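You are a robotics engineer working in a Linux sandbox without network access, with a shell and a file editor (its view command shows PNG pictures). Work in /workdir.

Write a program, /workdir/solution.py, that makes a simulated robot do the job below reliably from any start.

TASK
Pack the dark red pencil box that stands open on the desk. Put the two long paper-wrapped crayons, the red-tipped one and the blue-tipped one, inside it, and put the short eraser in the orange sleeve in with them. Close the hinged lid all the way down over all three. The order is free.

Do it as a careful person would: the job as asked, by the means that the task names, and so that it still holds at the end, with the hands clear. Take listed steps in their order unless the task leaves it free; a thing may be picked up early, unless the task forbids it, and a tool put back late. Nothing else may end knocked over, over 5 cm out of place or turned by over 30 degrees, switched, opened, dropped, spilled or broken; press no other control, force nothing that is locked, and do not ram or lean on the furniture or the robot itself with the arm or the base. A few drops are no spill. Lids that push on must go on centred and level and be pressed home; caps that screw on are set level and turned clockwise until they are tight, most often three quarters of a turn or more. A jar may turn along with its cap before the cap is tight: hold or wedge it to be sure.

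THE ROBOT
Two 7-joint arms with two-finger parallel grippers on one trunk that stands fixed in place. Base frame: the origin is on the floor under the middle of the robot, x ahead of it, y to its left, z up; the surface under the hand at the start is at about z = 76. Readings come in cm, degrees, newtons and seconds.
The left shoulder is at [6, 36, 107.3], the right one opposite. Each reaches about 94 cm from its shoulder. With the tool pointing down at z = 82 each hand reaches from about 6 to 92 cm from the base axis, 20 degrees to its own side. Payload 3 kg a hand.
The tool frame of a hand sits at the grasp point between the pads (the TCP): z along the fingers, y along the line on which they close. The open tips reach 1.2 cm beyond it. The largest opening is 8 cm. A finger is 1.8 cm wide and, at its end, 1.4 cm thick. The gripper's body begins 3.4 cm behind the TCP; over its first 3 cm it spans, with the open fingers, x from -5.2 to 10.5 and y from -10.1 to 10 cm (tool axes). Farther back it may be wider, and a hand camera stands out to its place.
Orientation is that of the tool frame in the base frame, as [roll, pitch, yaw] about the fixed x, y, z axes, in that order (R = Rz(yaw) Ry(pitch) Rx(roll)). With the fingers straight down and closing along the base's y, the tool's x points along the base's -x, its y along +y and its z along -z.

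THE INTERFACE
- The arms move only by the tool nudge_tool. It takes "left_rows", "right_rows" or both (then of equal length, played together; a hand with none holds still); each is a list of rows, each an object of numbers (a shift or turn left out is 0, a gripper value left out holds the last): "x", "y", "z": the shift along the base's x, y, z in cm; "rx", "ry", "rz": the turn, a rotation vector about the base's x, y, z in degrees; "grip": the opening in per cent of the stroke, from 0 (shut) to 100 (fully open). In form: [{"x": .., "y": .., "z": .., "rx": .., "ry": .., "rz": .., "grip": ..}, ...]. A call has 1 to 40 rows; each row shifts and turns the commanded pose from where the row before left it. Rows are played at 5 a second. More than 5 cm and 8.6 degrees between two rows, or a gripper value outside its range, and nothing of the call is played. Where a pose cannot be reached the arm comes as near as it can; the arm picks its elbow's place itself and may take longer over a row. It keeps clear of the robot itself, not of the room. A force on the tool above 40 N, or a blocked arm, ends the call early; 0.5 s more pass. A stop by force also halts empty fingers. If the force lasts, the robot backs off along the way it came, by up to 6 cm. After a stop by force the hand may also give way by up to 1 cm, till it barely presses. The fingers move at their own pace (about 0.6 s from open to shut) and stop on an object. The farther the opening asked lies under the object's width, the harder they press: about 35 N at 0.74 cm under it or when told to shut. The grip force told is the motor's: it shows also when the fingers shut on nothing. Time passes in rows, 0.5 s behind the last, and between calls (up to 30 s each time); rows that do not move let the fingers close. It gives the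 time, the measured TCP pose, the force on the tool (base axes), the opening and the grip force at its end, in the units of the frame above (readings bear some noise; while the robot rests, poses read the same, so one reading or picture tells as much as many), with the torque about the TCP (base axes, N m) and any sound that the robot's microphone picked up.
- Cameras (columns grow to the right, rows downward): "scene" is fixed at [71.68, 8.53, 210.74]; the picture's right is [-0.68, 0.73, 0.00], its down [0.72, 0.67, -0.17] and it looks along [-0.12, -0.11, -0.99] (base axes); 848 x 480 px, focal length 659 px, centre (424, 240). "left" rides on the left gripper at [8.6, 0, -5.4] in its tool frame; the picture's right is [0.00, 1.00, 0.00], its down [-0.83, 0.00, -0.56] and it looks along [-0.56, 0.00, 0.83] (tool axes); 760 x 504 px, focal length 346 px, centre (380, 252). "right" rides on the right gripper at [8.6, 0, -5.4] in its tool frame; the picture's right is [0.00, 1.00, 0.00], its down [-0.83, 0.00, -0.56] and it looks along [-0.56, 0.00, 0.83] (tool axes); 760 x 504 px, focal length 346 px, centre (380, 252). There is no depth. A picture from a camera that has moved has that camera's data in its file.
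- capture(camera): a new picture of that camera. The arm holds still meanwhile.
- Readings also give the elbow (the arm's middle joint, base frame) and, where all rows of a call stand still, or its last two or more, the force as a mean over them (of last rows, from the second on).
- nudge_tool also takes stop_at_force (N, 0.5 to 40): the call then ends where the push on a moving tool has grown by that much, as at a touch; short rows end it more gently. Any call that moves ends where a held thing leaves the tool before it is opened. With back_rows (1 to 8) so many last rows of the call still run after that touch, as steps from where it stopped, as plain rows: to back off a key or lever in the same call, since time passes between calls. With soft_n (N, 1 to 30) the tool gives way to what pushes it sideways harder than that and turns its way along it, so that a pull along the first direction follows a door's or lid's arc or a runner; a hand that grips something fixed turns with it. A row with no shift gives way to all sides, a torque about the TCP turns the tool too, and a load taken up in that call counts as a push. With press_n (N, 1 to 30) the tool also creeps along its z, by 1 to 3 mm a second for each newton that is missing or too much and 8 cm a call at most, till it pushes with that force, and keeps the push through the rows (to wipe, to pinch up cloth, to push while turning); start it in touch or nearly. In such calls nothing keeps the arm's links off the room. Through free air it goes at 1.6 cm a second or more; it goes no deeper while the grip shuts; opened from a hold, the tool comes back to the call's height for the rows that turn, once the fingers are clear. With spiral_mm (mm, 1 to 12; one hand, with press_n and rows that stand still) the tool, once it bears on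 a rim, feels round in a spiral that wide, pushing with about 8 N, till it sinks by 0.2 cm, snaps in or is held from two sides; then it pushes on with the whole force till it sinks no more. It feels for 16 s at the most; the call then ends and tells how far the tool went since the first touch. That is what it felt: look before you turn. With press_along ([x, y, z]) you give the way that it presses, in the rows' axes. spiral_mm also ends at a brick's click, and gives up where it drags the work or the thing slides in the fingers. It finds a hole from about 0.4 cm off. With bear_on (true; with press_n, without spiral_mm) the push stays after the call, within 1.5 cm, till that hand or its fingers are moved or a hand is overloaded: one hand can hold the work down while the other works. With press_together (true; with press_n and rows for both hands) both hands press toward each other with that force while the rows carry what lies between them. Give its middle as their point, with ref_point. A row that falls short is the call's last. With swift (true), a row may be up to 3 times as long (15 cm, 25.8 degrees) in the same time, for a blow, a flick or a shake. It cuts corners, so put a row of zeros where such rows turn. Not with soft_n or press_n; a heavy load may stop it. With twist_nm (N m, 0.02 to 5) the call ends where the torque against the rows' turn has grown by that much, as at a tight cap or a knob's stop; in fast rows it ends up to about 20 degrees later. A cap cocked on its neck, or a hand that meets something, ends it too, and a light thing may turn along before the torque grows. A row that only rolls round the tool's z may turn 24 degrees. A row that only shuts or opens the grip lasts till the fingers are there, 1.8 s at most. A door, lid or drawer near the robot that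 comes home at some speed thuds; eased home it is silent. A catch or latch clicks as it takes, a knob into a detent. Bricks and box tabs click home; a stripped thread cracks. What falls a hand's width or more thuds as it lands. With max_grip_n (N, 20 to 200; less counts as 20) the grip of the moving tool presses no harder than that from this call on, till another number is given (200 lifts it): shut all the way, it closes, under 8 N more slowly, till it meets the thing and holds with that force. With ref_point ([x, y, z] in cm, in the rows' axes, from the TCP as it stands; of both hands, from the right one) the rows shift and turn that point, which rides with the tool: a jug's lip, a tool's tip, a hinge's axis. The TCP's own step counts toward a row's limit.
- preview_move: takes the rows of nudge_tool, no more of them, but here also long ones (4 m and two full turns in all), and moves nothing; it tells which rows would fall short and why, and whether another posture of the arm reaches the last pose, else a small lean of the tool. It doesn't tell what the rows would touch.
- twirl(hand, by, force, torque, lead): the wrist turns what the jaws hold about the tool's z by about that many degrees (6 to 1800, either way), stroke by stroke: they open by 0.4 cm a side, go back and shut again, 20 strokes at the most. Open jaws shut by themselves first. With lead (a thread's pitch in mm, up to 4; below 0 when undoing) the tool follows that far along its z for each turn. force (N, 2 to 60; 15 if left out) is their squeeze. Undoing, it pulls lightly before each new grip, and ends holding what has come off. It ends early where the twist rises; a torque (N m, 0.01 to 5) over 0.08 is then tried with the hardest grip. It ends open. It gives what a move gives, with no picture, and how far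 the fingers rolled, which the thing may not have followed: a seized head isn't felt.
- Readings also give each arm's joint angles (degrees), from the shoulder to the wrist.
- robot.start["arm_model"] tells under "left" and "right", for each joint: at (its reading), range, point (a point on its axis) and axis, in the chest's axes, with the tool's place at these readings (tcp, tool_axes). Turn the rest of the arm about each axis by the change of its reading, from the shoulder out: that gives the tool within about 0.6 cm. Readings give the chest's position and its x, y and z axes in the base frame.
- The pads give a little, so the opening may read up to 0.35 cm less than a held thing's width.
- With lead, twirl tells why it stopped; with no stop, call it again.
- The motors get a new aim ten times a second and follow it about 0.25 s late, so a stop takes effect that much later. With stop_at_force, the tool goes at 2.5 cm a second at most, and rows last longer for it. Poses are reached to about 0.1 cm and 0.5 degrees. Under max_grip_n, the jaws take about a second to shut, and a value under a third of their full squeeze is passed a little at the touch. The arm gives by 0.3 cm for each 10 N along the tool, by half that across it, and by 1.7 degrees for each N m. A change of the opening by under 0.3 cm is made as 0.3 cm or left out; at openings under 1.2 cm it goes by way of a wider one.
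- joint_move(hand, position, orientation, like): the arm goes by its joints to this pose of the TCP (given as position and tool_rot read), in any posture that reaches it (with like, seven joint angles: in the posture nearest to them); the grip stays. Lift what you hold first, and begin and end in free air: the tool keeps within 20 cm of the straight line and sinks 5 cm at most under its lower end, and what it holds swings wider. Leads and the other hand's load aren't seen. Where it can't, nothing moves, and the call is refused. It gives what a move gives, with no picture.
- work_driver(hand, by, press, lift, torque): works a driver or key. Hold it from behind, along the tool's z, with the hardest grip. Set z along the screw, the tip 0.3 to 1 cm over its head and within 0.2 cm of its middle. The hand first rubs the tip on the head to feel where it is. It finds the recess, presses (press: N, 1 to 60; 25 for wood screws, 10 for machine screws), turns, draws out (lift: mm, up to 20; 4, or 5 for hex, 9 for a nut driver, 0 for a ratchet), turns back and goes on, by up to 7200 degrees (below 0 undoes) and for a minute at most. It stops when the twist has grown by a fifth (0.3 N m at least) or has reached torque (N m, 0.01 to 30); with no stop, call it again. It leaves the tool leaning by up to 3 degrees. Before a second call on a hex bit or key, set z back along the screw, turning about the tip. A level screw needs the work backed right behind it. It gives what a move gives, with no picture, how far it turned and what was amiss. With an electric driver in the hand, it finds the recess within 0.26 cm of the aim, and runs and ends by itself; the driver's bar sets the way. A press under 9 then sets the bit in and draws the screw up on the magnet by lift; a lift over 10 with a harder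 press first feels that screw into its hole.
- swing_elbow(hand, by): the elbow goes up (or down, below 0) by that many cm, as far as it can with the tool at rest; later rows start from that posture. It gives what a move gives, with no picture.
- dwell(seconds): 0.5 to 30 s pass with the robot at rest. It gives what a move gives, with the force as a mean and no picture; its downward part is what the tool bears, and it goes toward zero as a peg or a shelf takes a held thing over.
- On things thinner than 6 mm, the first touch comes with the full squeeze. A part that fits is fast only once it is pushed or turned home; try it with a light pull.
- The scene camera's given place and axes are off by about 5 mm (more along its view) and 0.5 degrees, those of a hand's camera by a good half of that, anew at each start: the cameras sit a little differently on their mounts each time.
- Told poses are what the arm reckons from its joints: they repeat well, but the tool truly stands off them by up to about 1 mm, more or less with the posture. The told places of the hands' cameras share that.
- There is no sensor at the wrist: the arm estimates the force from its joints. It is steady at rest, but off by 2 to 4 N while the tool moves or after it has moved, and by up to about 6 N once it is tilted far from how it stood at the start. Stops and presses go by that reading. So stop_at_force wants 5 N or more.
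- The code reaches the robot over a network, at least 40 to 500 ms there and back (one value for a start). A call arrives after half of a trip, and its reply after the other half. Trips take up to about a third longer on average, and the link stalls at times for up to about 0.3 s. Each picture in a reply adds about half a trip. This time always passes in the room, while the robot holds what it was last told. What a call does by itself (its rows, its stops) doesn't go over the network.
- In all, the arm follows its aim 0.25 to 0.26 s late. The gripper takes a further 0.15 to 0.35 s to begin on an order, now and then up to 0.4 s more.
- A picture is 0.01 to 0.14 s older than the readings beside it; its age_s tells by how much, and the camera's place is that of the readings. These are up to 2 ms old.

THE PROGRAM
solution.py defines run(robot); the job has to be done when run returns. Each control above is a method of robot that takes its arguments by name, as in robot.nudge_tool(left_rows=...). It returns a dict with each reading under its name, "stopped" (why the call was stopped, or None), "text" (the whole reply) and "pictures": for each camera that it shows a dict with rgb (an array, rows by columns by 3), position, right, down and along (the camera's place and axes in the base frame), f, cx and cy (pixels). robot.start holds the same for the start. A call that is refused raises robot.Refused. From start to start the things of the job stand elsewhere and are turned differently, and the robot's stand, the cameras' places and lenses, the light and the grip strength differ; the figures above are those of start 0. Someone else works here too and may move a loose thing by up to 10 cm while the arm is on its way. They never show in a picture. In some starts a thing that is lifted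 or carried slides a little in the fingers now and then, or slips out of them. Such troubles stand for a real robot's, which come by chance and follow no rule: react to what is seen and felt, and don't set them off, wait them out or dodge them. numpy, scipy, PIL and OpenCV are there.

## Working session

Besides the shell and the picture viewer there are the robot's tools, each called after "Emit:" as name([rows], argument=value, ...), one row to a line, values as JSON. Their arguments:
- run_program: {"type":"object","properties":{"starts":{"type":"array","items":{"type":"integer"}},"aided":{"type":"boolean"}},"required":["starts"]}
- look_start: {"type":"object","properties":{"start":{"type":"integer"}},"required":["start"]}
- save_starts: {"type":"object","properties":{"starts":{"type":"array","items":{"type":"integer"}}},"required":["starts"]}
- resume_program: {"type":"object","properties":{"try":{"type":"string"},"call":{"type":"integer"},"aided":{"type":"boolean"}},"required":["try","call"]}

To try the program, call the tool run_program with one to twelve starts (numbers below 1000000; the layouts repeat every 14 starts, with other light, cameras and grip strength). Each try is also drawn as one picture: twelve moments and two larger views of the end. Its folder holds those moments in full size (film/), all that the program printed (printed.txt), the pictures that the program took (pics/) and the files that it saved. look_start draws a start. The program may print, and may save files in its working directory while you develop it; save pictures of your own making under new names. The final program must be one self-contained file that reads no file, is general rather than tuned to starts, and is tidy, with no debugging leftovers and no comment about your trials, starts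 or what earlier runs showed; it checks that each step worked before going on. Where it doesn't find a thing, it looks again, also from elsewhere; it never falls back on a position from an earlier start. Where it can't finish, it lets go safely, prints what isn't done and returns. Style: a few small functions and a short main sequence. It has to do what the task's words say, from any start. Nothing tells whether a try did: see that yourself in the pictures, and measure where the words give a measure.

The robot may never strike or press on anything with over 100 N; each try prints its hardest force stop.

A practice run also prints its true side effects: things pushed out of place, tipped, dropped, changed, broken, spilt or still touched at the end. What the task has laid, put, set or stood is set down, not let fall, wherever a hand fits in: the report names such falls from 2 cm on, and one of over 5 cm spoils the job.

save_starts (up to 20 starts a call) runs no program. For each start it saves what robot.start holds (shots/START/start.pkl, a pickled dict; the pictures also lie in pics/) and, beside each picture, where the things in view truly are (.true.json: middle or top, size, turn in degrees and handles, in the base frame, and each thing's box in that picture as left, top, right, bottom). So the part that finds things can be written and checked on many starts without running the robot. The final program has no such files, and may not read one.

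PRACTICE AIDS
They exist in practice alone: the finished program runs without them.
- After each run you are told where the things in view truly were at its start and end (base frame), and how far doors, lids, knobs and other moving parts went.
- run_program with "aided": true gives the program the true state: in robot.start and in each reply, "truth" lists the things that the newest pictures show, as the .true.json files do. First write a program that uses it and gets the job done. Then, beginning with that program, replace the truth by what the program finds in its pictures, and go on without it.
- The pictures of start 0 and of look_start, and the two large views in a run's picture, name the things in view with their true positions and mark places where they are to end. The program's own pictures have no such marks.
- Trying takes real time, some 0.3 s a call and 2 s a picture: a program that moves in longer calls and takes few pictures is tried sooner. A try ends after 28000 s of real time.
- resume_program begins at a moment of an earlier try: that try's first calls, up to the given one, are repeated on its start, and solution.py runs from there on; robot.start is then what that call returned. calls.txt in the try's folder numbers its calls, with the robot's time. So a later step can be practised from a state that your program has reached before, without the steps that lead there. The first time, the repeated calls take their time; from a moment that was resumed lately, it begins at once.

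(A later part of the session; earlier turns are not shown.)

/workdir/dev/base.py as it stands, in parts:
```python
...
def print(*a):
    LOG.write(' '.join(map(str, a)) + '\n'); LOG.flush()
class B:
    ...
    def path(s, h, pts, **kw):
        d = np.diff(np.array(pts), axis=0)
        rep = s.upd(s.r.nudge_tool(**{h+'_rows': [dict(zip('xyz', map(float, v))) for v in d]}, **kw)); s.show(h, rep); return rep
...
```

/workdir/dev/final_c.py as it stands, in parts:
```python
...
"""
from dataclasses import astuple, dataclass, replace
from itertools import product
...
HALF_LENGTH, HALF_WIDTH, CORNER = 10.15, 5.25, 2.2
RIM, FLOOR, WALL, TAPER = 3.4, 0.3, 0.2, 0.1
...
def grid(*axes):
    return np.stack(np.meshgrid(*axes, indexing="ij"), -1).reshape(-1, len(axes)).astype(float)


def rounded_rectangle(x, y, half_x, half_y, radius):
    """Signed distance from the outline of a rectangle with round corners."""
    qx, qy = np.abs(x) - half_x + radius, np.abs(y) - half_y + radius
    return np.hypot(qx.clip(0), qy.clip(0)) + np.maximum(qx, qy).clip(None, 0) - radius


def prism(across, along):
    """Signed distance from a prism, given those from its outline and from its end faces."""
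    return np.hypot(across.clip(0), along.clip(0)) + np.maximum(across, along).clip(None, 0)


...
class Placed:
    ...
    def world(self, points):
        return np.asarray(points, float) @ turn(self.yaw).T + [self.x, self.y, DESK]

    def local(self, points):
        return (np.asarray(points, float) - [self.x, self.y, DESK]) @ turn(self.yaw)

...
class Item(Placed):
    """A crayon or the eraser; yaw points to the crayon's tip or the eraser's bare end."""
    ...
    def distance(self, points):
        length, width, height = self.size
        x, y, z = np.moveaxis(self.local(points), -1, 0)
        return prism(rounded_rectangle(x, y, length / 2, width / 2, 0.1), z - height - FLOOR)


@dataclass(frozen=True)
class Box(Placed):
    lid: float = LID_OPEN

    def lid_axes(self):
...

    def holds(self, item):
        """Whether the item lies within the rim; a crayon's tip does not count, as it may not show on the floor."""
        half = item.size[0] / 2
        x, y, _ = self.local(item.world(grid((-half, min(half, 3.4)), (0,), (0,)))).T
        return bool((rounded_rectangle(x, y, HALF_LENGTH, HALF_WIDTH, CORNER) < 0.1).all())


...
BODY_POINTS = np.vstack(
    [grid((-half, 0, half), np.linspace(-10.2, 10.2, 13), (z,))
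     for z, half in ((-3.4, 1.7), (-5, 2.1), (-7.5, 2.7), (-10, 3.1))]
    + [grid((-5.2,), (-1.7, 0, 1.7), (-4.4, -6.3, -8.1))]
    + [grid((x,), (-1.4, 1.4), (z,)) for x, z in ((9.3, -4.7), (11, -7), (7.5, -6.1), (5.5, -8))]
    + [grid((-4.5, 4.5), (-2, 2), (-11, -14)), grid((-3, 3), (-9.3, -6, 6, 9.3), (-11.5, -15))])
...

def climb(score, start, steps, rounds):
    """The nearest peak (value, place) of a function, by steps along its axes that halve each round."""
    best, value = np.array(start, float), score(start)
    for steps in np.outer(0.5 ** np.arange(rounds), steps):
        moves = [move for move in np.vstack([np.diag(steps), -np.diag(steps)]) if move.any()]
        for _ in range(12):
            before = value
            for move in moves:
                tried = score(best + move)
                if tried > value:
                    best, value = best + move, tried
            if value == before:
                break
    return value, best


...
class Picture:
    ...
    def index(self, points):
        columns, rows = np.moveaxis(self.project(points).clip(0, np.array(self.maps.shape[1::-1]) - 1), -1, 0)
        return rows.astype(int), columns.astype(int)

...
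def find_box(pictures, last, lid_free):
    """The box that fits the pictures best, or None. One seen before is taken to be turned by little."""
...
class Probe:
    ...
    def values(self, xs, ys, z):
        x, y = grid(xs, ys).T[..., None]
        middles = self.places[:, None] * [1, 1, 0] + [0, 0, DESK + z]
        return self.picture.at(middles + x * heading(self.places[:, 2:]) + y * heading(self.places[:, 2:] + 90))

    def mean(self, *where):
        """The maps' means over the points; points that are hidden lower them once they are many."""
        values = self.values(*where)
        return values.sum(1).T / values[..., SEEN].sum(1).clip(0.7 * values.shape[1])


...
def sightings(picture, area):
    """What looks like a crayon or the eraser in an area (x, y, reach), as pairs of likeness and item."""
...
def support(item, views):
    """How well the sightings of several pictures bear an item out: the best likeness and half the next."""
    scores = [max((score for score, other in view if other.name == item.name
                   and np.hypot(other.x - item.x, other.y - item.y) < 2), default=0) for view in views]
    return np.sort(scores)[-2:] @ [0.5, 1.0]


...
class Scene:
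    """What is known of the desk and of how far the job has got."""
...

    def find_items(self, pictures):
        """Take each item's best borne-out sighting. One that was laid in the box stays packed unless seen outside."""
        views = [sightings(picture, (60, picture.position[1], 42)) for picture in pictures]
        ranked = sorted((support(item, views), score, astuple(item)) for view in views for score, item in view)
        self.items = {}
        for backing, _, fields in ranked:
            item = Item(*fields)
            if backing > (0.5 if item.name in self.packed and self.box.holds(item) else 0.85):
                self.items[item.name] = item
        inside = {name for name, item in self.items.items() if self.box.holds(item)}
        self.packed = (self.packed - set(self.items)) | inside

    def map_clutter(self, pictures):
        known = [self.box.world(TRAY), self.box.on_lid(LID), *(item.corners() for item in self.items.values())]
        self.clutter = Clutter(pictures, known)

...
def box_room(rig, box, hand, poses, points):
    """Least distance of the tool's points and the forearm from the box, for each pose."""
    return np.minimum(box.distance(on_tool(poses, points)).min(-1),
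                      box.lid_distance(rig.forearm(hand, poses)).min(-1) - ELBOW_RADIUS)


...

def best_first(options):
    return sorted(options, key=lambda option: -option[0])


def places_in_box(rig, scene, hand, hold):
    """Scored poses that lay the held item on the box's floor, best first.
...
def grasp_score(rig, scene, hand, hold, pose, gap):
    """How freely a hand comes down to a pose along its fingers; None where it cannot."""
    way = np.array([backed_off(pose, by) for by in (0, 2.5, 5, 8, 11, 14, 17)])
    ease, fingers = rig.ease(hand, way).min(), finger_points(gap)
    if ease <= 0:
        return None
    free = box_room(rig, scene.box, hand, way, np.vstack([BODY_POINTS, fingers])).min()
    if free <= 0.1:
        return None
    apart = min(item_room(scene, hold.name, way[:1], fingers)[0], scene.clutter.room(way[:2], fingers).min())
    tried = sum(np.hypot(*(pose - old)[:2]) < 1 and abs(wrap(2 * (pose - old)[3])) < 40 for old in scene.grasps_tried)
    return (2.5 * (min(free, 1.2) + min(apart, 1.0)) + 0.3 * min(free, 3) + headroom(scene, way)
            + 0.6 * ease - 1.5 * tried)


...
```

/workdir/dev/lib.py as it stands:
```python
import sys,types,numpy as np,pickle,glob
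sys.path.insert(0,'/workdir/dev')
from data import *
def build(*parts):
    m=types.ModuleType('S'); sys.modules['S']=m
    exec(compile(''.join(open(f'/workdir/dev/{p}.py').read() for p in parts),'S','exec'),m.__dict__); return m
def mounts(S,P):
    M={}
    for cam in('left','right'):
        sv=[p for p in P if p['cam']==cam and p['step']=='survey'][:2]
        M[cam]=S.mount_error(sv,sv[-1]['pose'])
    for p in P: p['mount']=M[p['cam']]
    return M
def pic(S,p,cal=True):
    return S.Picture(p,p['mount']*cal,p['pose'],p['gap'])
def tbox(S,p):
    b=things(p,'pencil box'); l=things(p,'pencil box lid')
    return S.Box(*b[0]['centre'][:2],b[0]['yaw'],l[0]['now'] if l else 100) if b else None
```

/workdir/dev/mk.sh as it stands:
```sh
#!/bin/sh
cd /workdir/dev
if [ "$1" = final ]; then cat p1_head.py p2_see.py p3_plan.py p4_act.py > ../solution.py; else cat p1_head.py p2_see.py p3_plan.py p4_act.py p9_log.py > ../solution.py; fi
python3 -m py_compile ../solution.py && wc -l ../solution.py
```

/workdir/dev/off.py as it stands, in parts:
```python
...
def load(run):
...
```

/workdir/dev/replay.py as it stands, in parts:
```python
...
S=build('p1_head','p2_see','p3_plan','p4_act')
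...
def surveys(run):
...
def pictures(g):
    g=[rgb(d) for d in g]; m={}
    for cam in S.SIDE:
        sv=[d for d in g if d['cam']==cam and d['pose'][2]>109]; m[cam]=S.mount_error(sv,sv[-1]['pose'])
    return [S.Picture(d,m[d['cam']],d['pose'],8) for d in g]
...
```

View /workdir/pics/sheet.png

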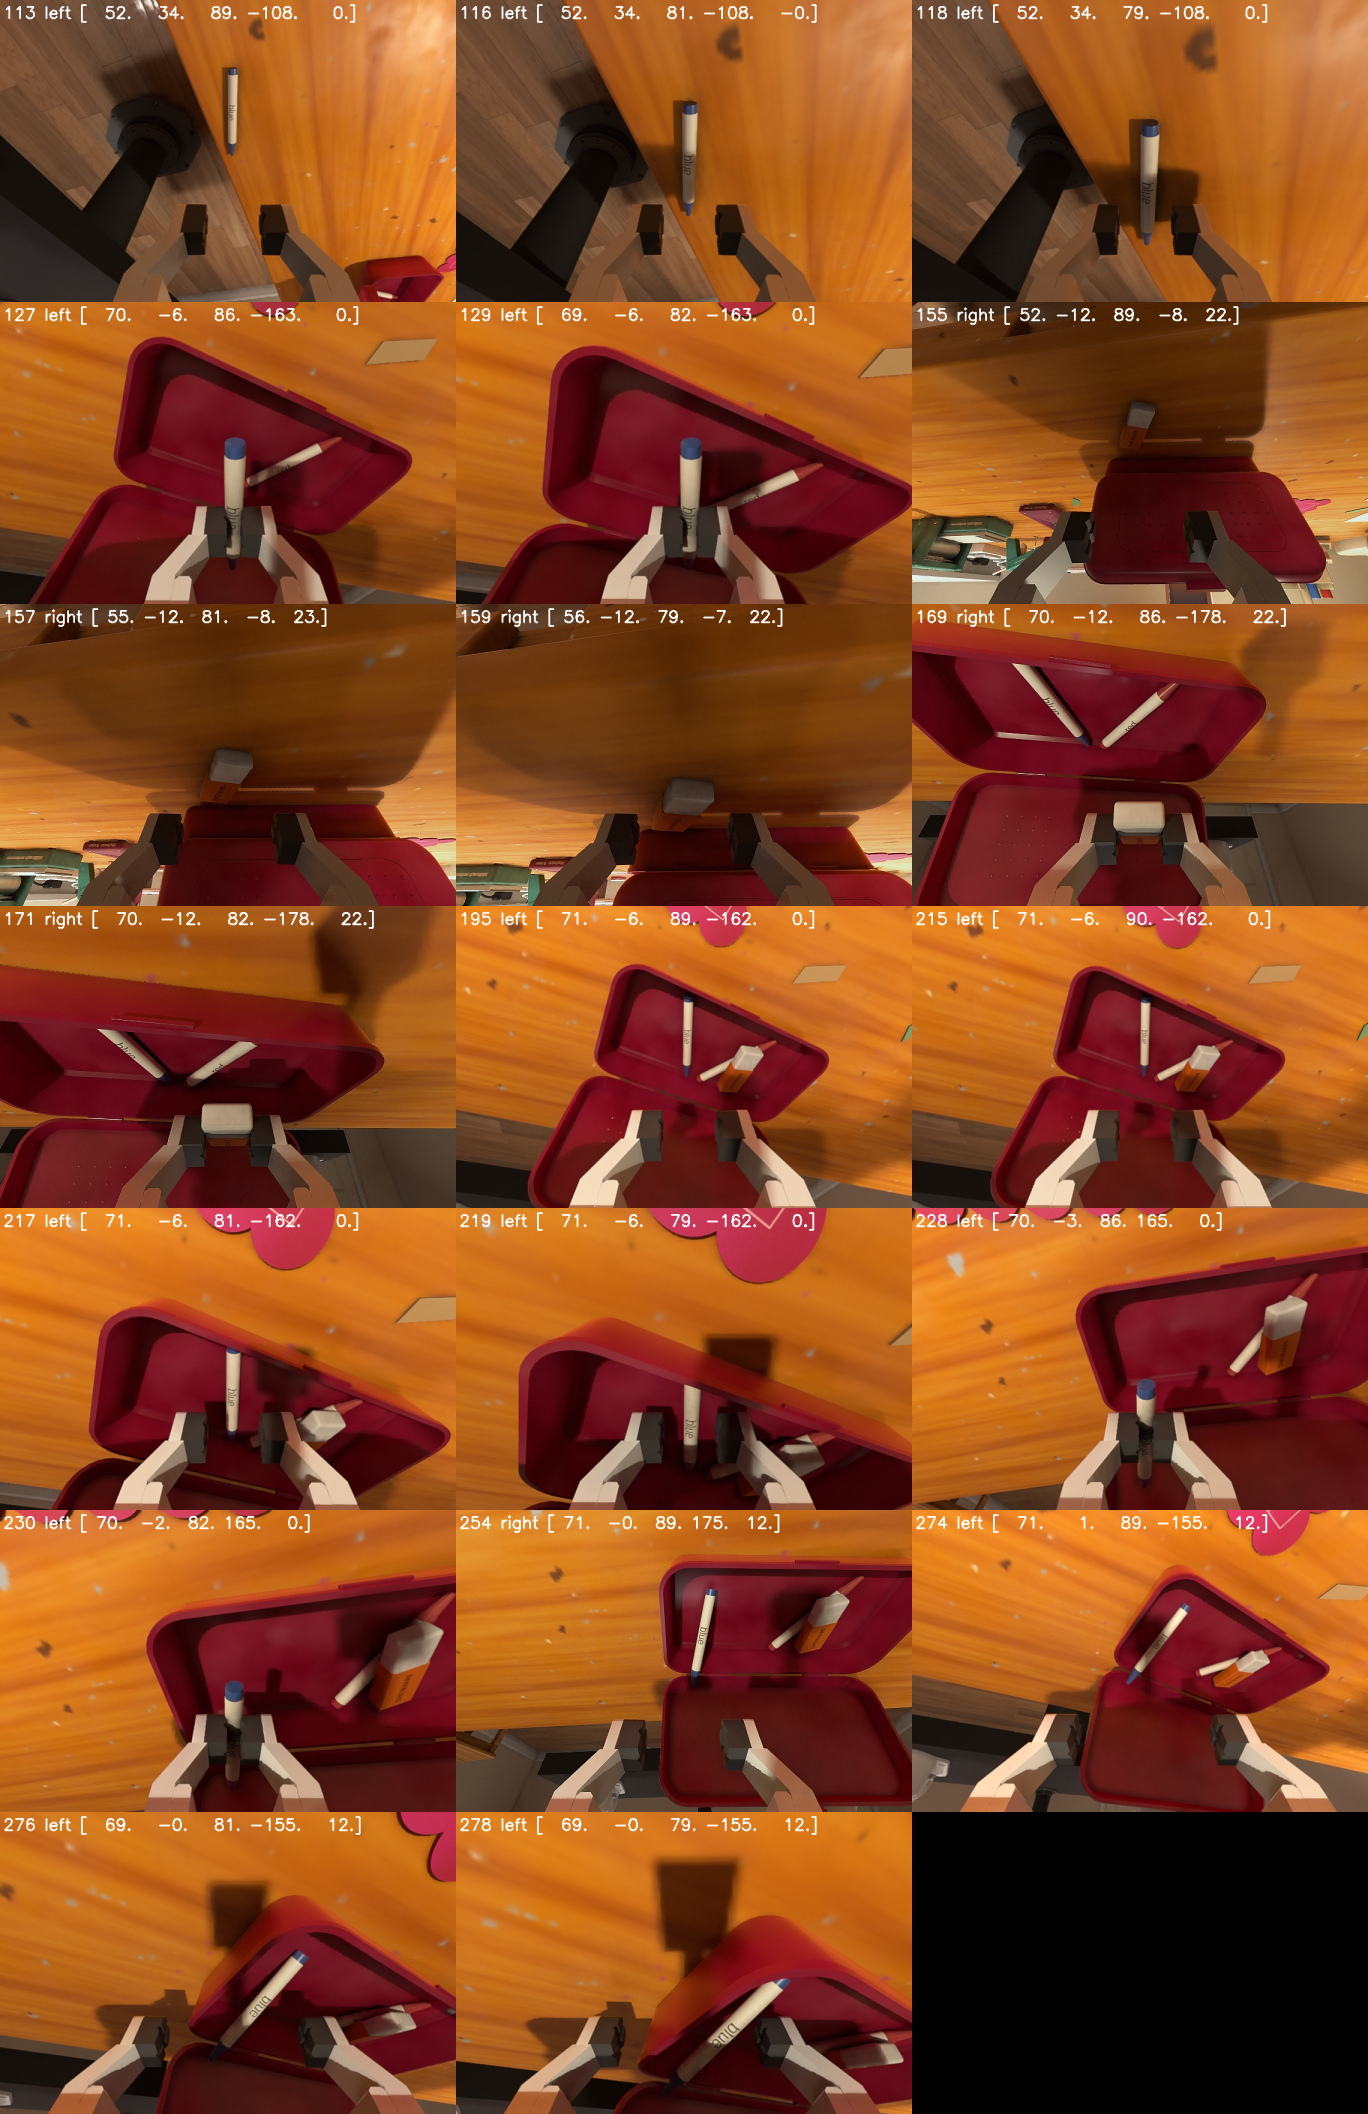

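```bash
cd /workdir; cat dev/replay.py; cat > dev/cache.py <<'E'
import sys; sys.path.insert(0,'/workdir/dev')
from replay import *
import os,pickle
os.makedirs('/tmp/cache',exist_ok=True)
for run in sys.argv[1:]:
    out=[]; last=None
    for g in surveys(run):
        ps=pictures(g); look=g[-1]['pose'][2]<109
        last=S.find_box(ps[:-1] if look else ps,last,True)
        if look: out.append((g[0]['n'],S.astuple(last),[[(s,S.astuple(i)) for s,i in S.sightings(p,(60,p.position[1],42))] for p in ps]))
    pickle.dump(out,open(f'/tmp/cache/{run}.pkl','wb'))
E
(ls runs | grep -E '^0(15|16|17|23|24|25|26)_' | sort -r | OMP_NUM_THREADS=1 xargs -n 4 -P 2 python3 dev/cache.py > /tmp/cache.log 2>&1; echo done >> /tmp/cache.log) & sleep 560; ls /tmp/cache | wc -l; cat /tmp/cache.log | tail -3
```

```text
import sys; sys.path.insert(0,'/workdir/dev')
from lib import *
import cv2,glob,os,json
from scipy.spatial.transform import Rotation
np.set_printoptions(precision=1,suppress=True,linewidth=170)
S=build('p1_head','p2_see','p3_plan','p4_act')
CAM=np.array([[0,1,0],[-.83,0,-.56],[-.56,0,.83]]); CAM=CAM/np.linalg.norm(CAM,axis=1,keepdims=True)
def shots(run):
    out=[]
    for j in sorted(glob.glob(f'/workdir/runs/{run}/pics/*.json'),key=lambda p:int(os.path.basename(p).split('_')[0])):
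        b=os.path.basename(j)[:-5]; n,cam=b.split('_')[:2]
        if 'true' in j or cam=='scene' or int(n)==0: continue
        d={k:np.array(v) for k,v in json.load(open(j)).items()}; d['file']=j[:-5]+'.png'; d['cam']=cam; d['n']=int(n)
        R=S.camera_axes(d)@CAM
        pos=d['position']-R@[8.6,0,-5.4]; yaw=np.degrees(np.arctan2(-R[0,1],R[1,1]))
        d['pose']=np.r_[pos,yaw,np.degrees(np.arctan2(R[:,2]@S.heading(yaw),-R[2,2]))]
        out.append(d)
    return out
def rgb(d): return dict(d,rgb=cv2.imread(d['file'])[...,::-1])
def surveys(run):
    groups=[];prev=False
    for d in shots(run):
        high=d['pose'][2]>109 or (abs(d['pose'][2]-101)<.6 and d['pose'][4]<-17)
        if high:
            if not prev: groups.append([])
            groups[-1].append(d)
        prev=high and d['pose'][2]>109
    return groups
def pictures(g):
    g=[rgb(d) for d in g]; m={}
    for cam in S.SIDE:
        sv=[d for d in g if d['cam']==cam and d['pose'][2]>109]; m[cam]=S.mount_error(sv,sv[-1]['pose'])
    return [S.Picture(d,m[d['cam']],d['pose'],8) for d in g]
def report(run):
    lines=[]
    for g in surveys(run):
        if g[-1]['pose'][2]>109: continue
        ps=pictures(g); views=[S.sightings(p,(60,p.position[1],42)) for p in ps]; s=f"{run} n{g[0]['n']:3d} x{len(g):2d} "
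        for name in S.SIZES:
            r=sorted(((S.support(it,views),sc,it) for v in views for sc,it in v if it.name==name),key=lambda t:(-t[0],-t[1]))
            if not r: s+=f' {name[:3]} none'; continue
            b=r[0][2]; other=[t for t in r if np.hypot(t[2].x-b.x,t[2].y-b.y)>4]
            s+=f" | {name[:3]} {r[0][0]:.2f} ({b.x:.0f},{b.y:.0f}) next {other[0][0] if other else 0:.2f}"
        lines.append(s)
    return '\n'.join(lines)
if __name__=='__main__':
    from multiprocessing import Pool
    for t in Pool(4).map(report,sys.argv[1:]): print(t)
36
```

```bash
cd /workdir; while ! grep -q done /tmp/cache.log; do sleep 10; done; cat /tmp/cache.log; ls /tmp/cache | wc -l; cat > /tmp/t9.py <<'E'
import sys; sys.path.insert(0,'/workdir/dev')
from replay import *
import pickle
n=0
for f in sorted(glob.glob('/tmp/cache/*.pkl')):
    for num,box,views in pickle.load(open(f,'rb')):
        n+=1; box=S.Box(*box); views=[[(s,S.Item(*i)) for s,i in v] for v in views]
        for name in S.SIZES:
            r=sorted(((S.support(it,views),s,k,it) for k,v in enumerate(views) for s,it in v if it.name==name),key=lambda t:(-t[0],-t[1]))
            for rank,(b,s,k,it) in enumerate(r):
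                x,y,_=box.local([it.x,it.y,76]); mid=S.rounded_rectangle(x,y,10.15,5.25,2.2)<0
                if b>0.7 and not box.holds(it) and (mid or np.hypot(it.x-r[0][3].x,it.y-r[0][3].y)>4):
                    print(f[11:-4],num,name[:3],'rank',rank,f"b{b:.2f} s{s:.2f} view {k}/{len(views)-1} loc {x:.1f},{y:.1f} mid {mid} best {r[0][0]:.2f}"); break
print(n)
E
python3 /tmp/t9.py
```

```text
done
55
015_start142 98 red rank 6 b0.85 s0.85 view 2/6 loc 5.3,-0.8 mid True best 1.48
015_start143 3 red rank 8 b0.77 s0.27 view 13/14 loc -37.7,33.8 mid False best 1.48
015_start145 65 red rank 4 b1.10 s0.33 view 0/6 loc -6.1,-2.3 mid True best 1.42
015_start145 175 red rank 4 b1.07 s0.31 view 0/6 loc -6.2,-2.3 mid True best 1.42
016_start148 94 red rank 4 b0.70 s0.55 view 5/6 loc -21.4,43.9 mid False best 1.50
017_start4242 3 red rank 9 b0.71 s0.50 view 13/14 loc -31.4,30.5 mid False best 1.48
017_start4242 150 red rank 4 b0.70 s0.70 view 6/6 loc 8.8,16.9 mid False best 1.49
017_start5014 109 red rank 5 b1.15 s0.87 view 2/6 loc 3.4,-2.1 mid True best 1.49
017_start5014 152 red rank 4 b1.21 s0.64 view 2/6 loc -6.4,-1.8 mid True best 1.49
023_start281 3 red rank 8 b0.79 s0.56 view 9/14 loc 35.6,-3.0 mid False best 1.50
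023_start281 63 red rank 4 b0.71 s0.49 view 1/6 loc 36.0,-2.7 mid False best 1.49
023_start281 107 red rank 4 b0.75 s0.54 view 1/6 loc 36.3,-1.5 mid False best 1.49
023_start282 110 red rank 4 b1.22 s0.66 view 2/6 loc -6.9,-1.6 mid True best 1.47
023_start282 152 red rank 5 b1.08 s0.81 view 2/6 loc 3.1,-1.7 mid True best 1.48
023_start285 3 era rank 23 b0.92 s0.73 view 9/14 loc 9.1,-22.3 mid False best 1.19
023_start285 64 era rank 13 b0.76 s0.76 view 1/6 loc 8.9,-22.2 mid False best 1.13
023_start286 3 red rank 8 b0.72 s0.54 view 13/14 loc 6.8,52.0 mid False best 1.49
024_start70287 63 era rank 9 b0.72 s0.29 view 3/6 loc 17.8,32.2 mid False best 1.40
024_start8128 107 red rank 3 b1.50 s0.66 view 3/6 loc 5.9,-2.2 mid True best 1.50
025_start143 3 red rank 8 b0.72 s0.53 view 13/14 loc -35.0,36.2 mid False best 1.48
026_start100100 89 red rank 4 b1.50 s0.44 view 1/6 loc 6.4,-2.7 mid True best 1.50
026_start100100 131 red rank 4 b1.50 s0.41 view 1/6 loc 6.4,-2.7 mid True best 1.50
026_start1412 3 red rank 8 b1.01 s0.44 view 3/14 loc -6.0,4.1 mid True best 1.48
026_start424243 3 red rank 8 b0.91 s0.91 view 4/14 loc 0.1,21.1 mid False best 1.43
026_start424243 3 era rank 20 b0.71 s0.38 view 4/14 loc 39.5,-0.5 mid False best 1.44
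026_start424243 108 red rank 5 b0.73 s0.53 view 1/6 loc 35.8,-2.9 mid False best 1.49
026_start424243 149 red rank 4 b0.71 s0.48 view 1/6 loc 35.9,-2.5 mid False best 1.50
026_start56789 3 red rank 8 b0.71 s0.71 view 6/14 loc 6.5,3.4 mid True best 1.45
026_start604 139 red rank 3 b1.10 s0.84 view 2/6 loc 3.2,-1.8 mid True best 1.48
026_start604 180 red rank 0 b1.11 s0.84 view 2/6 loc 3.2,-1.8 mid True best 1.11
026_start604 200 red rank 0 b1.10 s0.84 view 2/6 loc 3.1,-1.7 mid True best 1.10
026_start604 239 blu rank 0 b1.41 s0.96 view 1/6 loc 8.4,1.6 mid True best 1.41
026_start604 259 blu rank 0 b1.40 s0.96 view 1/6 loc 8.4,1.5 mid True best 1.40
026_start604 288 red rank 2 b0.84 s0.67 view 1/6 loc 8.1,-2.7 mid True best 1.23
026_start7001 3 red rank 8 b0.79 s0.53 view 7/14 loc 21.0,-39.3 mid False best 1.46
257
```

```bash
cd /workdir; python3 - <<'E'
def sub(p,old,new):
    s=open(p).read(); assert s.count(old)==1,(p,old); open(p,'w').write(s.replace(old,new))
sub('dev/p1_head.py','''    def holds(self, item):
        """Whether the item lies within the rim; a crayon's tip does not count, as it may not show on the floor."""
        half = item.size[0] / 2
        x, y, _ = self.local(item.world(grid((-half, min(half, 3.4)), (0,), (0,)))).T
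        return bool((rounded_rectangle(x, y, HALF_LENGTH, HALF_WIDTH, CORNER) < 0.1).all())
''','''    def surrounds(self, item, *lengthwise):
        """Whether these points along the item's length lie within the rim."""
        x, y, _ = self.local(item.world(grid(lengthwise, (0,), (0,)))).T
        return bool((rounded_rectangle(x, y, HALF_LENGTH, HALF_WIDTH, CORNER) < 0.1).all())

    def holds(self, item):
        """Whether the item lies within the rim; a crayon's tip does not count, as it may not show on the floor."""
        return self.surrounds(item, -item.size[0] / 2, min(item.size[0] / 2, 3.4))
''')
sub('dev/p1_head.py','''        return prism(rounded_rectangle(x, y, length / 2, width / 2, 0.1), z - height - FLOOR)
''','''        return prism(rounded_rectangle(x, y, length / 2, width / 2, 0.1), z - height - FLOOR)

    def rules_out(self, other):
        """Whether the other has this one's name, or has its shape and lies in its very place."""
        along, across, _ = np.abs(self.local(other.world(grid((-2, 2), (0,), (0,))))).T
        return other.name == self.name or (other.size == self.size and along.mean() < 4 and across.max() < 0.6)
''')
s=open('dev/p2_see.py').read()
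old=s[s.index('    def find_items(self, pictures):'):s.index('        inside = {name for name')]
sub('dev/p2_see.py',old,'''    def find_items(self, pictures):
        """Take each item's best borne-out sighting. One that was laid in the box stays packed unless seen outside.

        Only the last picture, from over the box, can tell that an item sticks out of it: from the side,
        the wall may hide a crayon's end and pass for red wax.
        """
        views = [sightings(picture, (60, picture.position[1], 42)) for picture in pictures]
        ranked = best_first((support(item, views) + score / 1000, item) for view in views for score, item in view
                            if view is views[-1] or self.box.holds(item) or not self.box.surrounds(item, 0))
        self.items = {}
        for backing, item in ranked:
            needed = 0.5 if item.name in self.packed and self.box.holds(item) else 0.85
            if backing > needed and not any(better.rules_out(item) for better in self.items.values()):
                self.items[item.name] = item
''')
sub('dev/p3_plan.py','''def best_first(options):
    return sorted(options, key=lambda option: -option[0])


''','')
sub('dev/p2_see.py','''def climb(score''','''def best_first(options):
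    return sorted(options, key=lambda option: -option[0])


def climb(score''')
sub('dev/p3_plan.py','''    free = box_room(rig, scene.box, hand, way, np.vstack([BODY_POINTS, fingers])).min()
''','''    between = grid((-0.9, 0, 0.9), np.arange(-gap / 2, gap / 2, 0.3), (1.2,))
    free = box_room(rig, scene.box, hand, way, np.vstack([BODY_POINTS, fingers, between])).min()
''')
sub('dev/p1_head.py','from dataclasses import astuple, dataclass, replace','from dataclasses import dataclass, replace')
E
grep -n astuple dev/p[1-4]*.py; dev/mk.sh final
cat > /tmp/t10.py <<'E'
import sys; sys.path.insert(0,'/workdir/dev')
from replay import *
import pickle,types,importlib.util
spec=importlib.util.spec_from_file_location('old','/workdir/dev/final_c.py'); O=importlib.util.module_from_spec(spec); sys.modules['old']=O; spec.loader.exec_module(O)
n=d=0
for f in sorted(glob.glob('/tmp/cache/*.pkl')):
    sc={M:M.Scene() for M in (S,O)}
    for num,box,views in pickle.load(open(f,'rb')):
        n+=1; out=[]
        for M in (O,S):
            M.sightings=lambda p,a:p.v
            sc[M].box=M.Box(*box); sc[M].find_items([types.SimpleNamespace(position=(0,0,0),v=[(s,M.Item(*i)) for s,i in v]) for v in views])
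            out.append((sorted(x[:3] for x in sc[M].packed),[(k[:3],round(float(i.x),1),round(float(i.y),1)) for k,i in sorted(sc[M].items.items())]))
        if out[0]!=out[1]: d+=1; print(f[11:-4],num,'\n  old',*out[0],'\n  new',*out[1])
print(n,d)
E
python3 /tmp/t10.py
```

```text
1071 ../solution.py
015_start140 3 
  old [] [('blu', 62.1, 25.7), ('era', 55.5, -32.9), ('red', 54.9, 11.5)] 
  new [] [('blu', 62.1, 25.8), ('era', 55.5, -32.9), ('red', 54.9, 11.5)]
015_start141 3 
  old [] [('blu', 47.5, 19.8), ('era', 43.1, -15.3), ('red', 59.7, 29.5)] 
  new [] [('blu', 47.3, 19.7), ('era', 43.1, -15.3), ('red', 59.7, 29.5)]
015_start141 63 
  old ['red'] [('blu', 47.5, 20.0), ('era', 43.5, -15.1), ('red', 54.3, -0.7)] 
  new ['red'] [('blu', 47.5, 20.0), ('era', 43.5, -15.1), ('red', 54.1, -0.7)]
015_start141 148 
  old ['blu', 'era', 'red'] [('blu', 45.4, -1.9), ('era', 50.4, -1.9), ('red', 54.0, -0.7)] 
  new ['blu', 'era', 'red'] [('blu', 45.4, -1.9), ('era', 50.1, -1.8), ('red', 54.0, -0.7)]
015_start143 91 
  old ['red'] [('blu', 64.8, 25.4), ('era', 57.3, -11.9), ('red', 58.8, 0.1)] 
  new ['red'] [('blu', 64.8, 25.3), ('era', 57.3, -11.9), ('red', 58.8, 0.1)]
015_start143 166 
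  old ['blu', 'red'] [('blu', 50.0, 2.5), ('era', 57.2, -14.4), ('red', 58.7, -0.1)] 
  new ['blu', 'red'] [('blu', 49.8, 2.4), ('era', 57.2, -14.4), ('red', 58.7, -0.1)]
015_start143 206 
  old ['blu', 'era', 'red'] [('blu', 49.9, 2.4), ('era', 55.5, 0.1), ('red', 58.1, -1.3)] 
  new ['blu', 'era', 'red'] [('blu', 49.8, 2.4), ('era', 55.5, 0.1), ('red', 58.1, -1.3)]
015_start145 175 
  old ['blu', 'era', 'red'] [('blu', 61.1, -6.5), ('era', 57.7, -3.9), ('red', 53.9, -0.4)] 
  new ['blu', 'era', 'red'] [('blu', 61.1, -6.5), ('era', 57.7, -4.0), ('red', 53.9, -0.4)]
015_start146 181 
  old ['blu', 'era', 'red'] [('blu', 56.9, -1.5), ('era', 59.9, 1.4), ('red', 64.8, 3.3)] 
  new ['blu', 'era', 'red'] [('blu', 56.9, -1.5), ('era', 59.9, 1.4), ('red', 64.7, 3.2)]
016_start148 3 
  old [] [('blu', 49.1, 23.5), ('era', 64.2, -33.3), ('red', 54.3, 44.4)] 
  new [] [('blu', 49.0, 24.5), ('era', 64.2, -33.3), ('red', 54.3, 44.4)]
016_start148 62 
  old ['red'] [('blu', 49.1, 23.6), ('era', 64.3, -33.5), ('red', 54.3, 7.1)] 
  new ['red'] [('blu', 49.1, 23.7), ('era', 64.3, -33.5), ('red', 54.3, 7.1)]
016_start148 94 
  old ['red'] [('blu', 58.1, 22.3), ('era', 64.4, -33.5), ('red', 54.4, 7.4)] 
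  new ['red'] [('blu', 58.0, 22.4), ('era', 64.4, -33.5), ('red', 54.4, 7.4)]
016_start148 158 
  old ['blu', 'red'] [('blu', 64.4, 4.1), ('era', 64.0, -33.4), ('red', 54.4, 7.1)] 
  new ['blu', 'red'] [('blu', 64.3, 3.8), ('era', 64.0, -33.4), ('red', 54.4, 7.1)]
016_start148 198 
  old ['blu', 'era', 'red'] [('blu', 64.3, 4.1), ('era', 60.1, 6.4), ('red', 54.3, 7.0)] 
  new ['blu', 'era', 'red'] [('blu', 64.2, 3.8), ('era', 60.1, 6.4), ('red', 54.3, 7.0)]
016_start149 63 
  old ['red'] [('blu', 57.5, 18.3), ('era', 59.6, -39.0), ('red', 57.4, -14.7)] 
  new ['red'] [('blu', 57.2, 18.4), ('era', 59.6, -39.0), ('red', 57.4, -14.7)]
016_start149 89 
  old ['red'] [('blu', 58.2, 10.1), ('era', 59.5, -39.0), ('red', 57.3, -14.6)] 
  new ['red'] [('blu', 58.2, 10.0), ('era', 59.5, -39.0), ('red', 57.3, -14.6)]
016_start149 173 
  old ['blu', 'era', 'red'] [('blu', 67.3, -17.3), ('era', 62.2, -15.7), ('red', 57.2, -14.5)] 
  new ['blu', 'era', 'red'] [('blu', 67.3, -17.3), ('era', 62.2, -15.7), ('red', 57.2, -15.2)]
016_start150 62 
  old ['red'] [('blu', 45.7, 30.5), ('era', 43.3, -9.6), ('red', 51.3, 9.8)] 
  new ['red'] [('blu', 45.6, 30.5), ('era', 43.3, -9.6), ('red', 51.3, 9.8)]
016_start150 106 
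  old ['blu', 'red'] [('blu', 49.9, 18.0), ('era', 43.3, -9.5), ('red', 51.3, 9.8)] 
  new ['blu', 'red'] [('blu', 49.8, 17.8), ('era', 43.3, -9.5), ('red', 51.3, 9.8)]
016_start150 148 
  old ['blu', 'era', 'red'] [('blu', 50.1, 18.3), ('era', 51.8, 13.4), ('red', 51.3, 9.8)] 
  new ['blu', 'era', 'red'] [('blu', 49.8, 17.8), ('era', 51.8, 13.4), ('red', 51.3, 9.8)]
016_start152 3 
  old [] [('blu', 61.9, 15.4), ('era', 65.5, -42.9), ('red', 47.2, 27.0)] 
  new [] [('blu', 61.7, 15.1), ('era', 65.5, -42.9), ('red', 47.2, 27.0)]
016_start153 107 
  old ['blu', 'red'] [('blu', 49.8, -7.7), ('era', 62.2, -25.9), ('red', 55.3, 0.8)] 
  new ['blu', 'red'] [('blu', 49.8, -7.7), ('era', 62.2, -25.9), ('red', 55.2, -0.7)]
016_start153 149 
  old ['blu', 'era', 'red'] [('blu', 49.8, -7.7), ('era', 52.3, -3.4), ('red', 55.5, -0.4)] 
  new ['blu', 'era', 'red'] [('blu', 49.8, -7.7), ('era', 52.3, -3.4), ('red', 55.2, -0.7)]
017_start123456 96 
  old ['red'] [('blu', 48.8, -0.3), ('era', 62.5, -36.7), ('red', 60.5, 6.3)] 
  new ['red'] [('blu', 48.7, -0.4), ('era', 62.5, -36.7), ('red', 60.5, 6.3)]
017_start123456 162 
  old ['red'] [('blu', 51.1, 0.1), ('era', 62.5, -36.6), ('red', 64.6, 4.2)] 
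  new ['red'] [('blu', 51.1, 0.0), ('era', 62.5, -36.6), ('red', 64.6, 4.2)]
017_start20317 3 
  old [] [('blu', 64.9, 25.4), ('era', 57.3, -11.7), ('red', 65.7, 36.7)] 
  new [] [('blu', 64.8, 25.4), ('era', 57.3, -11.7), ('red', 65.7, 36.7)]
017_start20317 63 
  old ['red'] [('blu', 64.8, 25.0), ('era', 57.3, -11.8), ('red', 57.7, -0.6)] 
  new ['red'] [('blu', 64.7, 25.1), ('era', 57.3, -11.8), ('red', 57.7, -0.6)]
017_start20317 108 
  old ['blu', 'red'] [('blu', 49.6, 2.4), ('era', 57.3, -11.7), ('red', 58.1, -0.2)] 
  new ['blu', 'red'] [('blu', 49.4, 1.9), ('era', 57.3, -11.7), ('red', 58.1, -0.2)]
017_start20317 150 
  old ['blu', 'era', 'red'] [('blu', 49.6, 2.4), ('era', 54.5, 1.0), ('red', 57.8, -0.7)] 
  new ['blu', 'era', 'red'] [('blu', 49.3, 1.9), ('era', 54.2, 0.7), ('red', 57.8, -0.7)]
017_start271828 150 
  old ['blu', 'era', 'red'] [('blu', 58.6, -5.1), ('era', 59.5, 0.2), ('red', 60.8, 5.5)] 
  new ['blu', 'era', 'red'] [('blu', 58.6, -5.1), ('era', 59.3, 0.3), ('red', 60.8, 5.5)]
017_start31415 177 
  old ['blu', 'era', 'red'] [('blu', 49.7, -8.0), ('era', 51.9, -4.5), ('red', 55.2, -0.2)] 
  new ['blu', 'era', 'red'] [('blu', 49.7, -8.0), ('era', 51.9, -4.5), ('red', 55.1, -0.6)]
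017_start4242 108 
  old ['blu', 'red'] [('blu', 66.1, -7.0), ('era', 55.6, -33.0), ('red', 56.7, -3.4)] 
  new ['blu', 'red'] [('blu', 66.0, -7.5), ('era', 55.6, -33.0), ('red', 56.7, -3.4)]
017_start4242 150 
  old ['blu', 'era', 'red'] [('blu', 66.1, -6.9), ('era', 61.3, -4.9), ('red', 56.5, -4.1)] 
  new ['blu', 'era', 'red'] [('blu', 66.1, -7.2), ('era', 61.2, -5.4), ('red', 56.5, -4.1)]
017_start8675 3 
  old [] [('blu', 57.2, 18.8), ('era', 59.5, -38.8), ('red', 56.1, 2.2)] 
  new [] [('blu', 57.1, 18.4), ('era', 59.5, -38.8), ('red', 56.1, 2.2)]
017_start999983 3 
  old [] [('blu', 60.0, 22.0), ('era', 53.6, -27.8), ('red', 68.2, 34.2)] 
  new [] [('blu', 60.0, 21.8), ('era', 53.6, -27.8), ('red', 68.2, 34.2)]
017_start999983 42 
  old [] [('blu', 60.0, 21.8), ('era', 53.6, -27.8), ('red', 68.6, 44.1)] 
  new [] [('blu', 59.9, 21.9), ('era', 53.6, -27.8), ('red', 68.6, 44.1)]
017_start999983 89 
  old ['red'] [('blu', 60.1, 21.8), ('era', 53.6, -27.7), ('red', 53.7, -0.2)] 
  new ['red'] [('blu', 60.0, 21.9), ('era', 53.6, -27.7), ('red', 53.7, -0.2)]
023_start280 3 
  old [] [('blu', 62.1, 25.4), ('era', 55.4, -32.8), ('red', 54.9, 11.0)] 
  new [] [('blu', 61.9, 25.7), ('era', 55.4, -32.8), ('red', 54.9, 11.0)]
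023_start280 153 
  old ['blu', 'era', 'red'] [('blu', 66.1, -6.8), ('era', 61.5, -5.4), ('red', 56.6, -3.4)] 
  new ['blu', 'era', 'red'] [('blu', 66.1, -6.8), ('era', 61.5, -5.6), ('red', 56.6, -3.4)]
023_start281 3 
  old [] [('blu', 47.7, 20.1), ('era', 43.2, -15.2), ('red', 59.9, 29.5)] 
  new [] [('blu', 47.4, 20.0), ('era', 43.2, -15.2), ('red', 59.9, 29.5)]
023_start282 3 
  old [] [('blu', 51.7, 33.6), ('era', 58.1, -13.2), ('red', 59.8, 8.1)] 
  new [] [('blu', 51.7, 33.7), ('era', 58.1, -13.2), ('red', 59.8, 8.1)]
023_start282 66 
  old ['red'] [('blu', 51.7, 33.6), ('era', 58.1, -13.2), ('red', 68.6, -13.8)] 
  new ['red'] [('blu', 51.7, 33.7), ('era', 58.1, -13.2), ('red', 68.6, -13.8)]
023_start283 149 
  old ['blu', 'era', 'red'] [('blu', 49.9, 2.3), ('era', 54.7, 0.8), ('red', 57.5, -1.0)] 
  new ['blu', 'era', 'red'] [('blu', 49.9, 2.3), ('era', 54.5, 0.7), ('red', 57.5, -1.0)]
023_start284 149 
  old ['blu', 'era', 'red'] [('blu', 58.1, -6.3), ('era', 59.1, -1.3), ('red', 60.6, 5.2)] 
  new ['blu', 'era', 'red'] [('blu', 58.1, -6.3), ('era', 59.0, -1.2), ('red', 60.6, 5.2)]
023_start286 65 
  old ['red'] [('blu', 52.0, 24.4), ('era', 45.7, -16.6), ('red', 64.7, 3.0)] 
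  new ['red'] [('blu', 52.0, 24.5), ('era', 45.7, -16.6), ('red', 64.7, 3.0)]
023_start286 151 
  old ['blu', 'era', 'red'] [('blu', 57.2, -1.9), ('era', 60.1, 0.8), ('red', 64.8, 2.8)] 
  new ['blu', 'era', 'red'] [('blu', 57.2, -1.9), ('era', 60.1, 0.8), ('red', 64.7, 2.6)]
024_start1777 62 
  old ['red'] [('blu', 59.7, 39.6), ('era', 62.3, -26.2), ('red', 55.6, -0.4)] 
  new ['red'] [('blu', 59.7, 39.6), ('era', 62.3, -26.2), ('red', 55.5, -0.6)]
024_start1777 106 
  old ['blu', 'red'] [('blu', 49.9, -8.5), ('era', 62.3, -26.2), ('red', 55.6, -0.4)] 
  new ['blu', 'red'] [('blu', 49.9, -8.5), ('era', 62.3, -26.2), ('red', 55.5, -0.6)]
024_start1777 148 
  old ['blu', 'era', 'red'] [('blu', 49.9, -8.3), ('era', 52.1, -4.9), ('red', 55.5, -0.6)] 
  new ['blu', 'era', 'red'] [('blu', 49.9, -8.3), ('era', 52.1, -5.0), ('red', 55.5, -0.6)]
024_start33333 64 
  old ['red'] [('blu', 59.6, 39.7), ('era', 62.3, -26.1), ('red', 55.4, 0.3)] 
  new ['red'] [('blu', 59.6, 39.7), ('era', 62.3, -26.1), ('red', 55.3, -1.4)]
024_start33333 150 
  old ['blu', 'era', 'red'] [('blu', 49.9, -8.1), ('era', 52.6, -4.0), ('red', 55.6, -0.9)] 
  new ['blu', 'era', 'red'] [('blu', 49.9, -8.1), ('era', 52.6, -4.0), ('red', 55.3, -1.4)]
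024_start513 149 
  old ['blu', 'era', 'red'] [('blu', 67.0, -17.1), ('era', 62.1, -15.5), ('red', 57.2, -14.7)] 
  new ['blu', 'era', 'red'] [('blu', 67.0, -17.1), ('era', 62.0, -15.6), ('red', 57.2, -14.7)]
024_start650003 3 
  old [] [('blu', 51.9, 29.9), ('era', 69.2, -42.7), ('red', 72.6, 32.3)] 
  new [] [('blu', 51.9, 30.0), ('era', 69.2, -42.7), ('red', 72.6, 32.3)]
024_start650003 63 
  old ['red'] [('blu', 51.9, 30.0), ('era', 69.2, -42.6), ('red', 55.8, -3.5)] 
  new ['red'] [('blu', 51.9, 29.9), ('era', 69.2, -42.6), ('red', 55.8, -3.5)]
024_start70287 3 
  old [] [('blu', 63.7, 32.7), ('era', 54.2, -34.9), ('red', 67.6, 19.6)] 
  new [] [('blu', 63.6, 32.7), ('era', 54.2, -34.9), ('red', 67.6, 19.6)]
024_start70287 150 
  old ['blu', 'era', 'red'] [('blu', 65.2, -4.7), ('era', 59.9, -4.8), ('red', 56.1, -3.2)] 
  new ['blu', 'era', 'red'] [('blu', 65.2, -4.7), ('era', 59.9, -4.6), ('red', 56.1, -3.2)]
024_start8128 63 
  old ['red'] [('blu', 49.2, 24.1), ('era', 64.2, -33.5), ('red', 54.1, 8.1)] 
  new ['red'] [('blu', 49.1, 24.0), ('era', 64.2, -33.5), ('red', 54.1, 8.1)]
024_start91234 3 
  old [] [('blu', 45.8, 30.4), ('era', 43.2, -9.7), ('red', 56.8, 34.5)] 
  new [] [('blu', 45.7, 30.4), ('era', 43.2, -9.7), ('red', 56.7, 34.6)]
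025_start143 132 
  old ['blu', 'red'] [('blu', 50.0, 2.5), ('era', 57.4, -11.9), ('red', 58.6, -0.3)] 
  new ['blu', 'red'] [('blu', 49.9, 2.4), ('era', 57.4, -11.9), ('red', 58.6, -0.3)]
025_start143 174 
  old ['blu', 'era', 'red'] [('blu', 50.0, 2.5), ('era', 54.7, 0.9), ('red', 57.6, -0.9)] 
  new ['blu', 'era', 'red'] [('blu', 49.9, 2.4), ('era', 54.6, 0.9), ('red', 57.6, -0.9)]
025_start148 3 
  old [] [('blu', 49.1, 23.5), ('era', 64.3, -33.3), ('red', 54.3, 44.4)] 
  new [] [('blu', 49.0, 24.5), ('era', 64.3, -33.3), ('red', 54.3, 44.4)]
025_start148 62 
  old ['red'] [('blu', 49.1, 23.5), ('era', 64.5, -33.5), ('red', 54.5, 7.2)] 
  new ['red'] [('blu', 49.1, 23.6), ('era', 64.5, -33.5), ('red', 54.5, 7.2)]
025_start148 106 
  old ['blu', 'red'] [('blu', 63.1, 6.3), ('era', 64.3, -33.5), ('red', 54.4, 7.0)] 
  new ['blu', 'red'] [('blu', 63.0, 6.1), ('era', 64.3, -33.5), ('red', 54.4, 7.0)]
026_start11235 139 
  old ['blu', 'red'] [('blu', 65.6, -4.7), ('era', 54.2, -34.7), ('red', 55.1, -3.7)] 
  new ['blu', 'red'] [('blu', 65.5, -4.4), ('era', 54.2, -34.7), ('red', 55.1, -3.7)]
026_start11235 211 
  old ['blu', 'era', 'red'] [('blu', 65.6, -4.7), ('era', 59.8, -4.7), ('red', 56.0, -2.9)] 
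  new ['blu', 'era', 'red'] [('blu', 65.6, -4.7), ('era', 59.7, -4.5), ('red', 56.0, -2.9)]
026_start1412 3 
  old [] [('blu', 61.9, 15.1), ('era', 65.5, -42.8), ('red', 47.3, 26.7)] 
  new [] [('blu', 61.6, 14.8), ('era', 65.5, -42.8), ('red', 47.3, 26.7)]
026_start1412 96 
  old ['red'] [('blu', 62.0, 15.0), ('era', 65.6, -42.8), ('red', 61.5, -14.2)] 
  new ['red'] [('blu', 62.0, 15.1), ('era', 65.6, -42.8), ('red', 61.5, -14.2)]
026_start1412 238 
  old ['blu', 'era', 'red'] [('blu', 62.8, -23.9), ('era', 61.8, -19.8), ('red', 61.4, -14.2)] 
  new ['blu', 'era', 'red'] [('blu', 62.8, -23.9), ('era', 61.7, -19.8), ('red', 61.4, -14.2)]
026_start3055 3 
  old [] [('blu', 64.8, 25.1), ('era', 57.2, -11.8), ('red', 65.7, 36.7)] 
  new [] [('blu', 64.7, 25.2), ('era', 57.2, -11.8), ('red', 65.7, 36.7)]
026_start3055 148 
  old ['blu', 'era', 'red'] [('blu', 49.8, 2.2), ('era', 54.7, 0.8), ('red', 57.3, -1.2)] 
  new ['blu', 'era', 'red'] [('blu', 49.8, 2.2), ('era', 54.6, 0.6), ('red', 57.3, -1.2)]
026_start424243 108 
  old ['blu', 'red'] [('blu', 45.3, -1.4), ('era', 43.2, -15.2), ('red', 53.7, 0.0)] 
  new ['blu', 'red'] [('blu', 45.2, -1.3), ('era', 43.2, -15.2), ('red', 53.7, 0.0)]
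026_start424243 149 
  old ['blu', 'era', 'red'] [('blu', 45.3, -1.5), ('era', 49.4, -1.5), ('red', 54.1, -0.3)] 
  new ['blu', 'era', 'red'] [('blu', 45.2, -1.3), ('era', 49.3, -1.5), ('red', 54.1, -0.3)]
026_start48151 63 
  old ['red'] [('blu', 60.0, 22.1), ('era', 53.5, -27.8), ('red', 53.6, -0.2)] 
  new ['red'] [('blu', 59.9, 22.0), ('era', 53.5, -27.8), ('red', 53.6, -0.2)]
026_start56789 3 
  old [] [('blu', 60.1, 21.8), ('era', 53.6, -27.6), ('red', 68.5, 34.2)] 
  new [] [('blu', 60.0, 21.8), ('era', 53.6, -27.6), ('red', 68.5, 34.2)]
026_start56789 65 
  old ['red'] [('blu', 60.1, 21.7), ('era', 53.6, -27.5), ('red', 53.9, -0.2)] 
  new ['red'] [('blu', 60.0, 21.8), ('era', 53.6, -27.5), ('red', 53.9, -0.2)]
026_start604 180 
  old ['blu', 'era'] [('blu', 69.6, -6.2), ('era', 68.3, -12.6), ('red', 71.4, -5.8)] 
  new ['blu', 'era', 'red'] [('blu', 69.6, -6.2), ('era', 68.3, -12.6), ('red', 68.0, -11.2)]
026_start604 200 
  old ['blu', 'era'] [('blu', 69.6, -6.2), ('era', 68.2, -12.7), ('red', 71.3, -5.8)] 
  new ['blu', 'era', 'red'] [('blu', 69.6, -6.2), ('era', 68.2, -12.7), ('red', 68.0, -11.2)]
026_start604 239 
  old ['era', 'red'] [('blu', 68.6, -0.2), ('era', 68.2, -12.6), ('red', 70.6, -1.4)] 
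  new ['blu', 'era', 'red'] [('blu', 68.2, -1.1), ('era', 68.2, -12.6), ('red', 70.6, -1.4)]
026_start604 259 
  old ['era', 'red'] [('blu', 68.7, -0.3), ('era', 68.2, -12.7), ('red', 70.6, -2.8)] 
  new ['blu', 'era', 'red'] [('blu', 69.0, -1.5), ('era', 68.2, -12.7), ('red', 70.6, -2.8)]
026_start7001 3 
  old [] [('blu', 47.9, 19.8), ('era', 43.5, -15.3), ('red', 60.1, 29.4)] 
  new [] [('blu', 47.8, 20.0), ('era', 43.5, -15.3), ('red', 60.1, 29.4)]
026_start7001 64 
  old ['red'] [('blu', 47.7, 19.8), ('era', 43.5, -15.0), ('red', 54.7, -0.5)] 
  new ['red'] [('blu', 47.6, 20.1), ('era', 43.5, -15.0), ('red', 54.7, -0.5)]
026_start7001 149 
  old ['blu', 'era', 'red'] [('blu', 45.9, -1.6), ('era', 50.9, -1.9), ('red', 54.5, -0.7)] 
  new ['blu', 'era', 'red'] [('blu', 45.8, -1.6), ('era', 50.5, -2.1), ('red', 54.5, -0.7)]
026_start818181 63 
  old ['red'] [('blu', 63.3, 32.8), ('era', 54.2, -34.8), ('red', 56.4, -3.7)] 
  new ['red'] [('blu', 63.3, 32.8), ('era', 54.2, -34.8), ('red', 55.5, -4.2)]
026_start818181 109 
  old ['blu', 'red'] [('blu', 65.4, -4.8), ('era', 54.3, -34.8), ('red', 56.4, -3.7)] 
  new ['blu', 'red'] [('blu', 65.2, -4.6), ('era', 54.3, -34.8), ('red', 55.6, -4.4)]
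257 84
```

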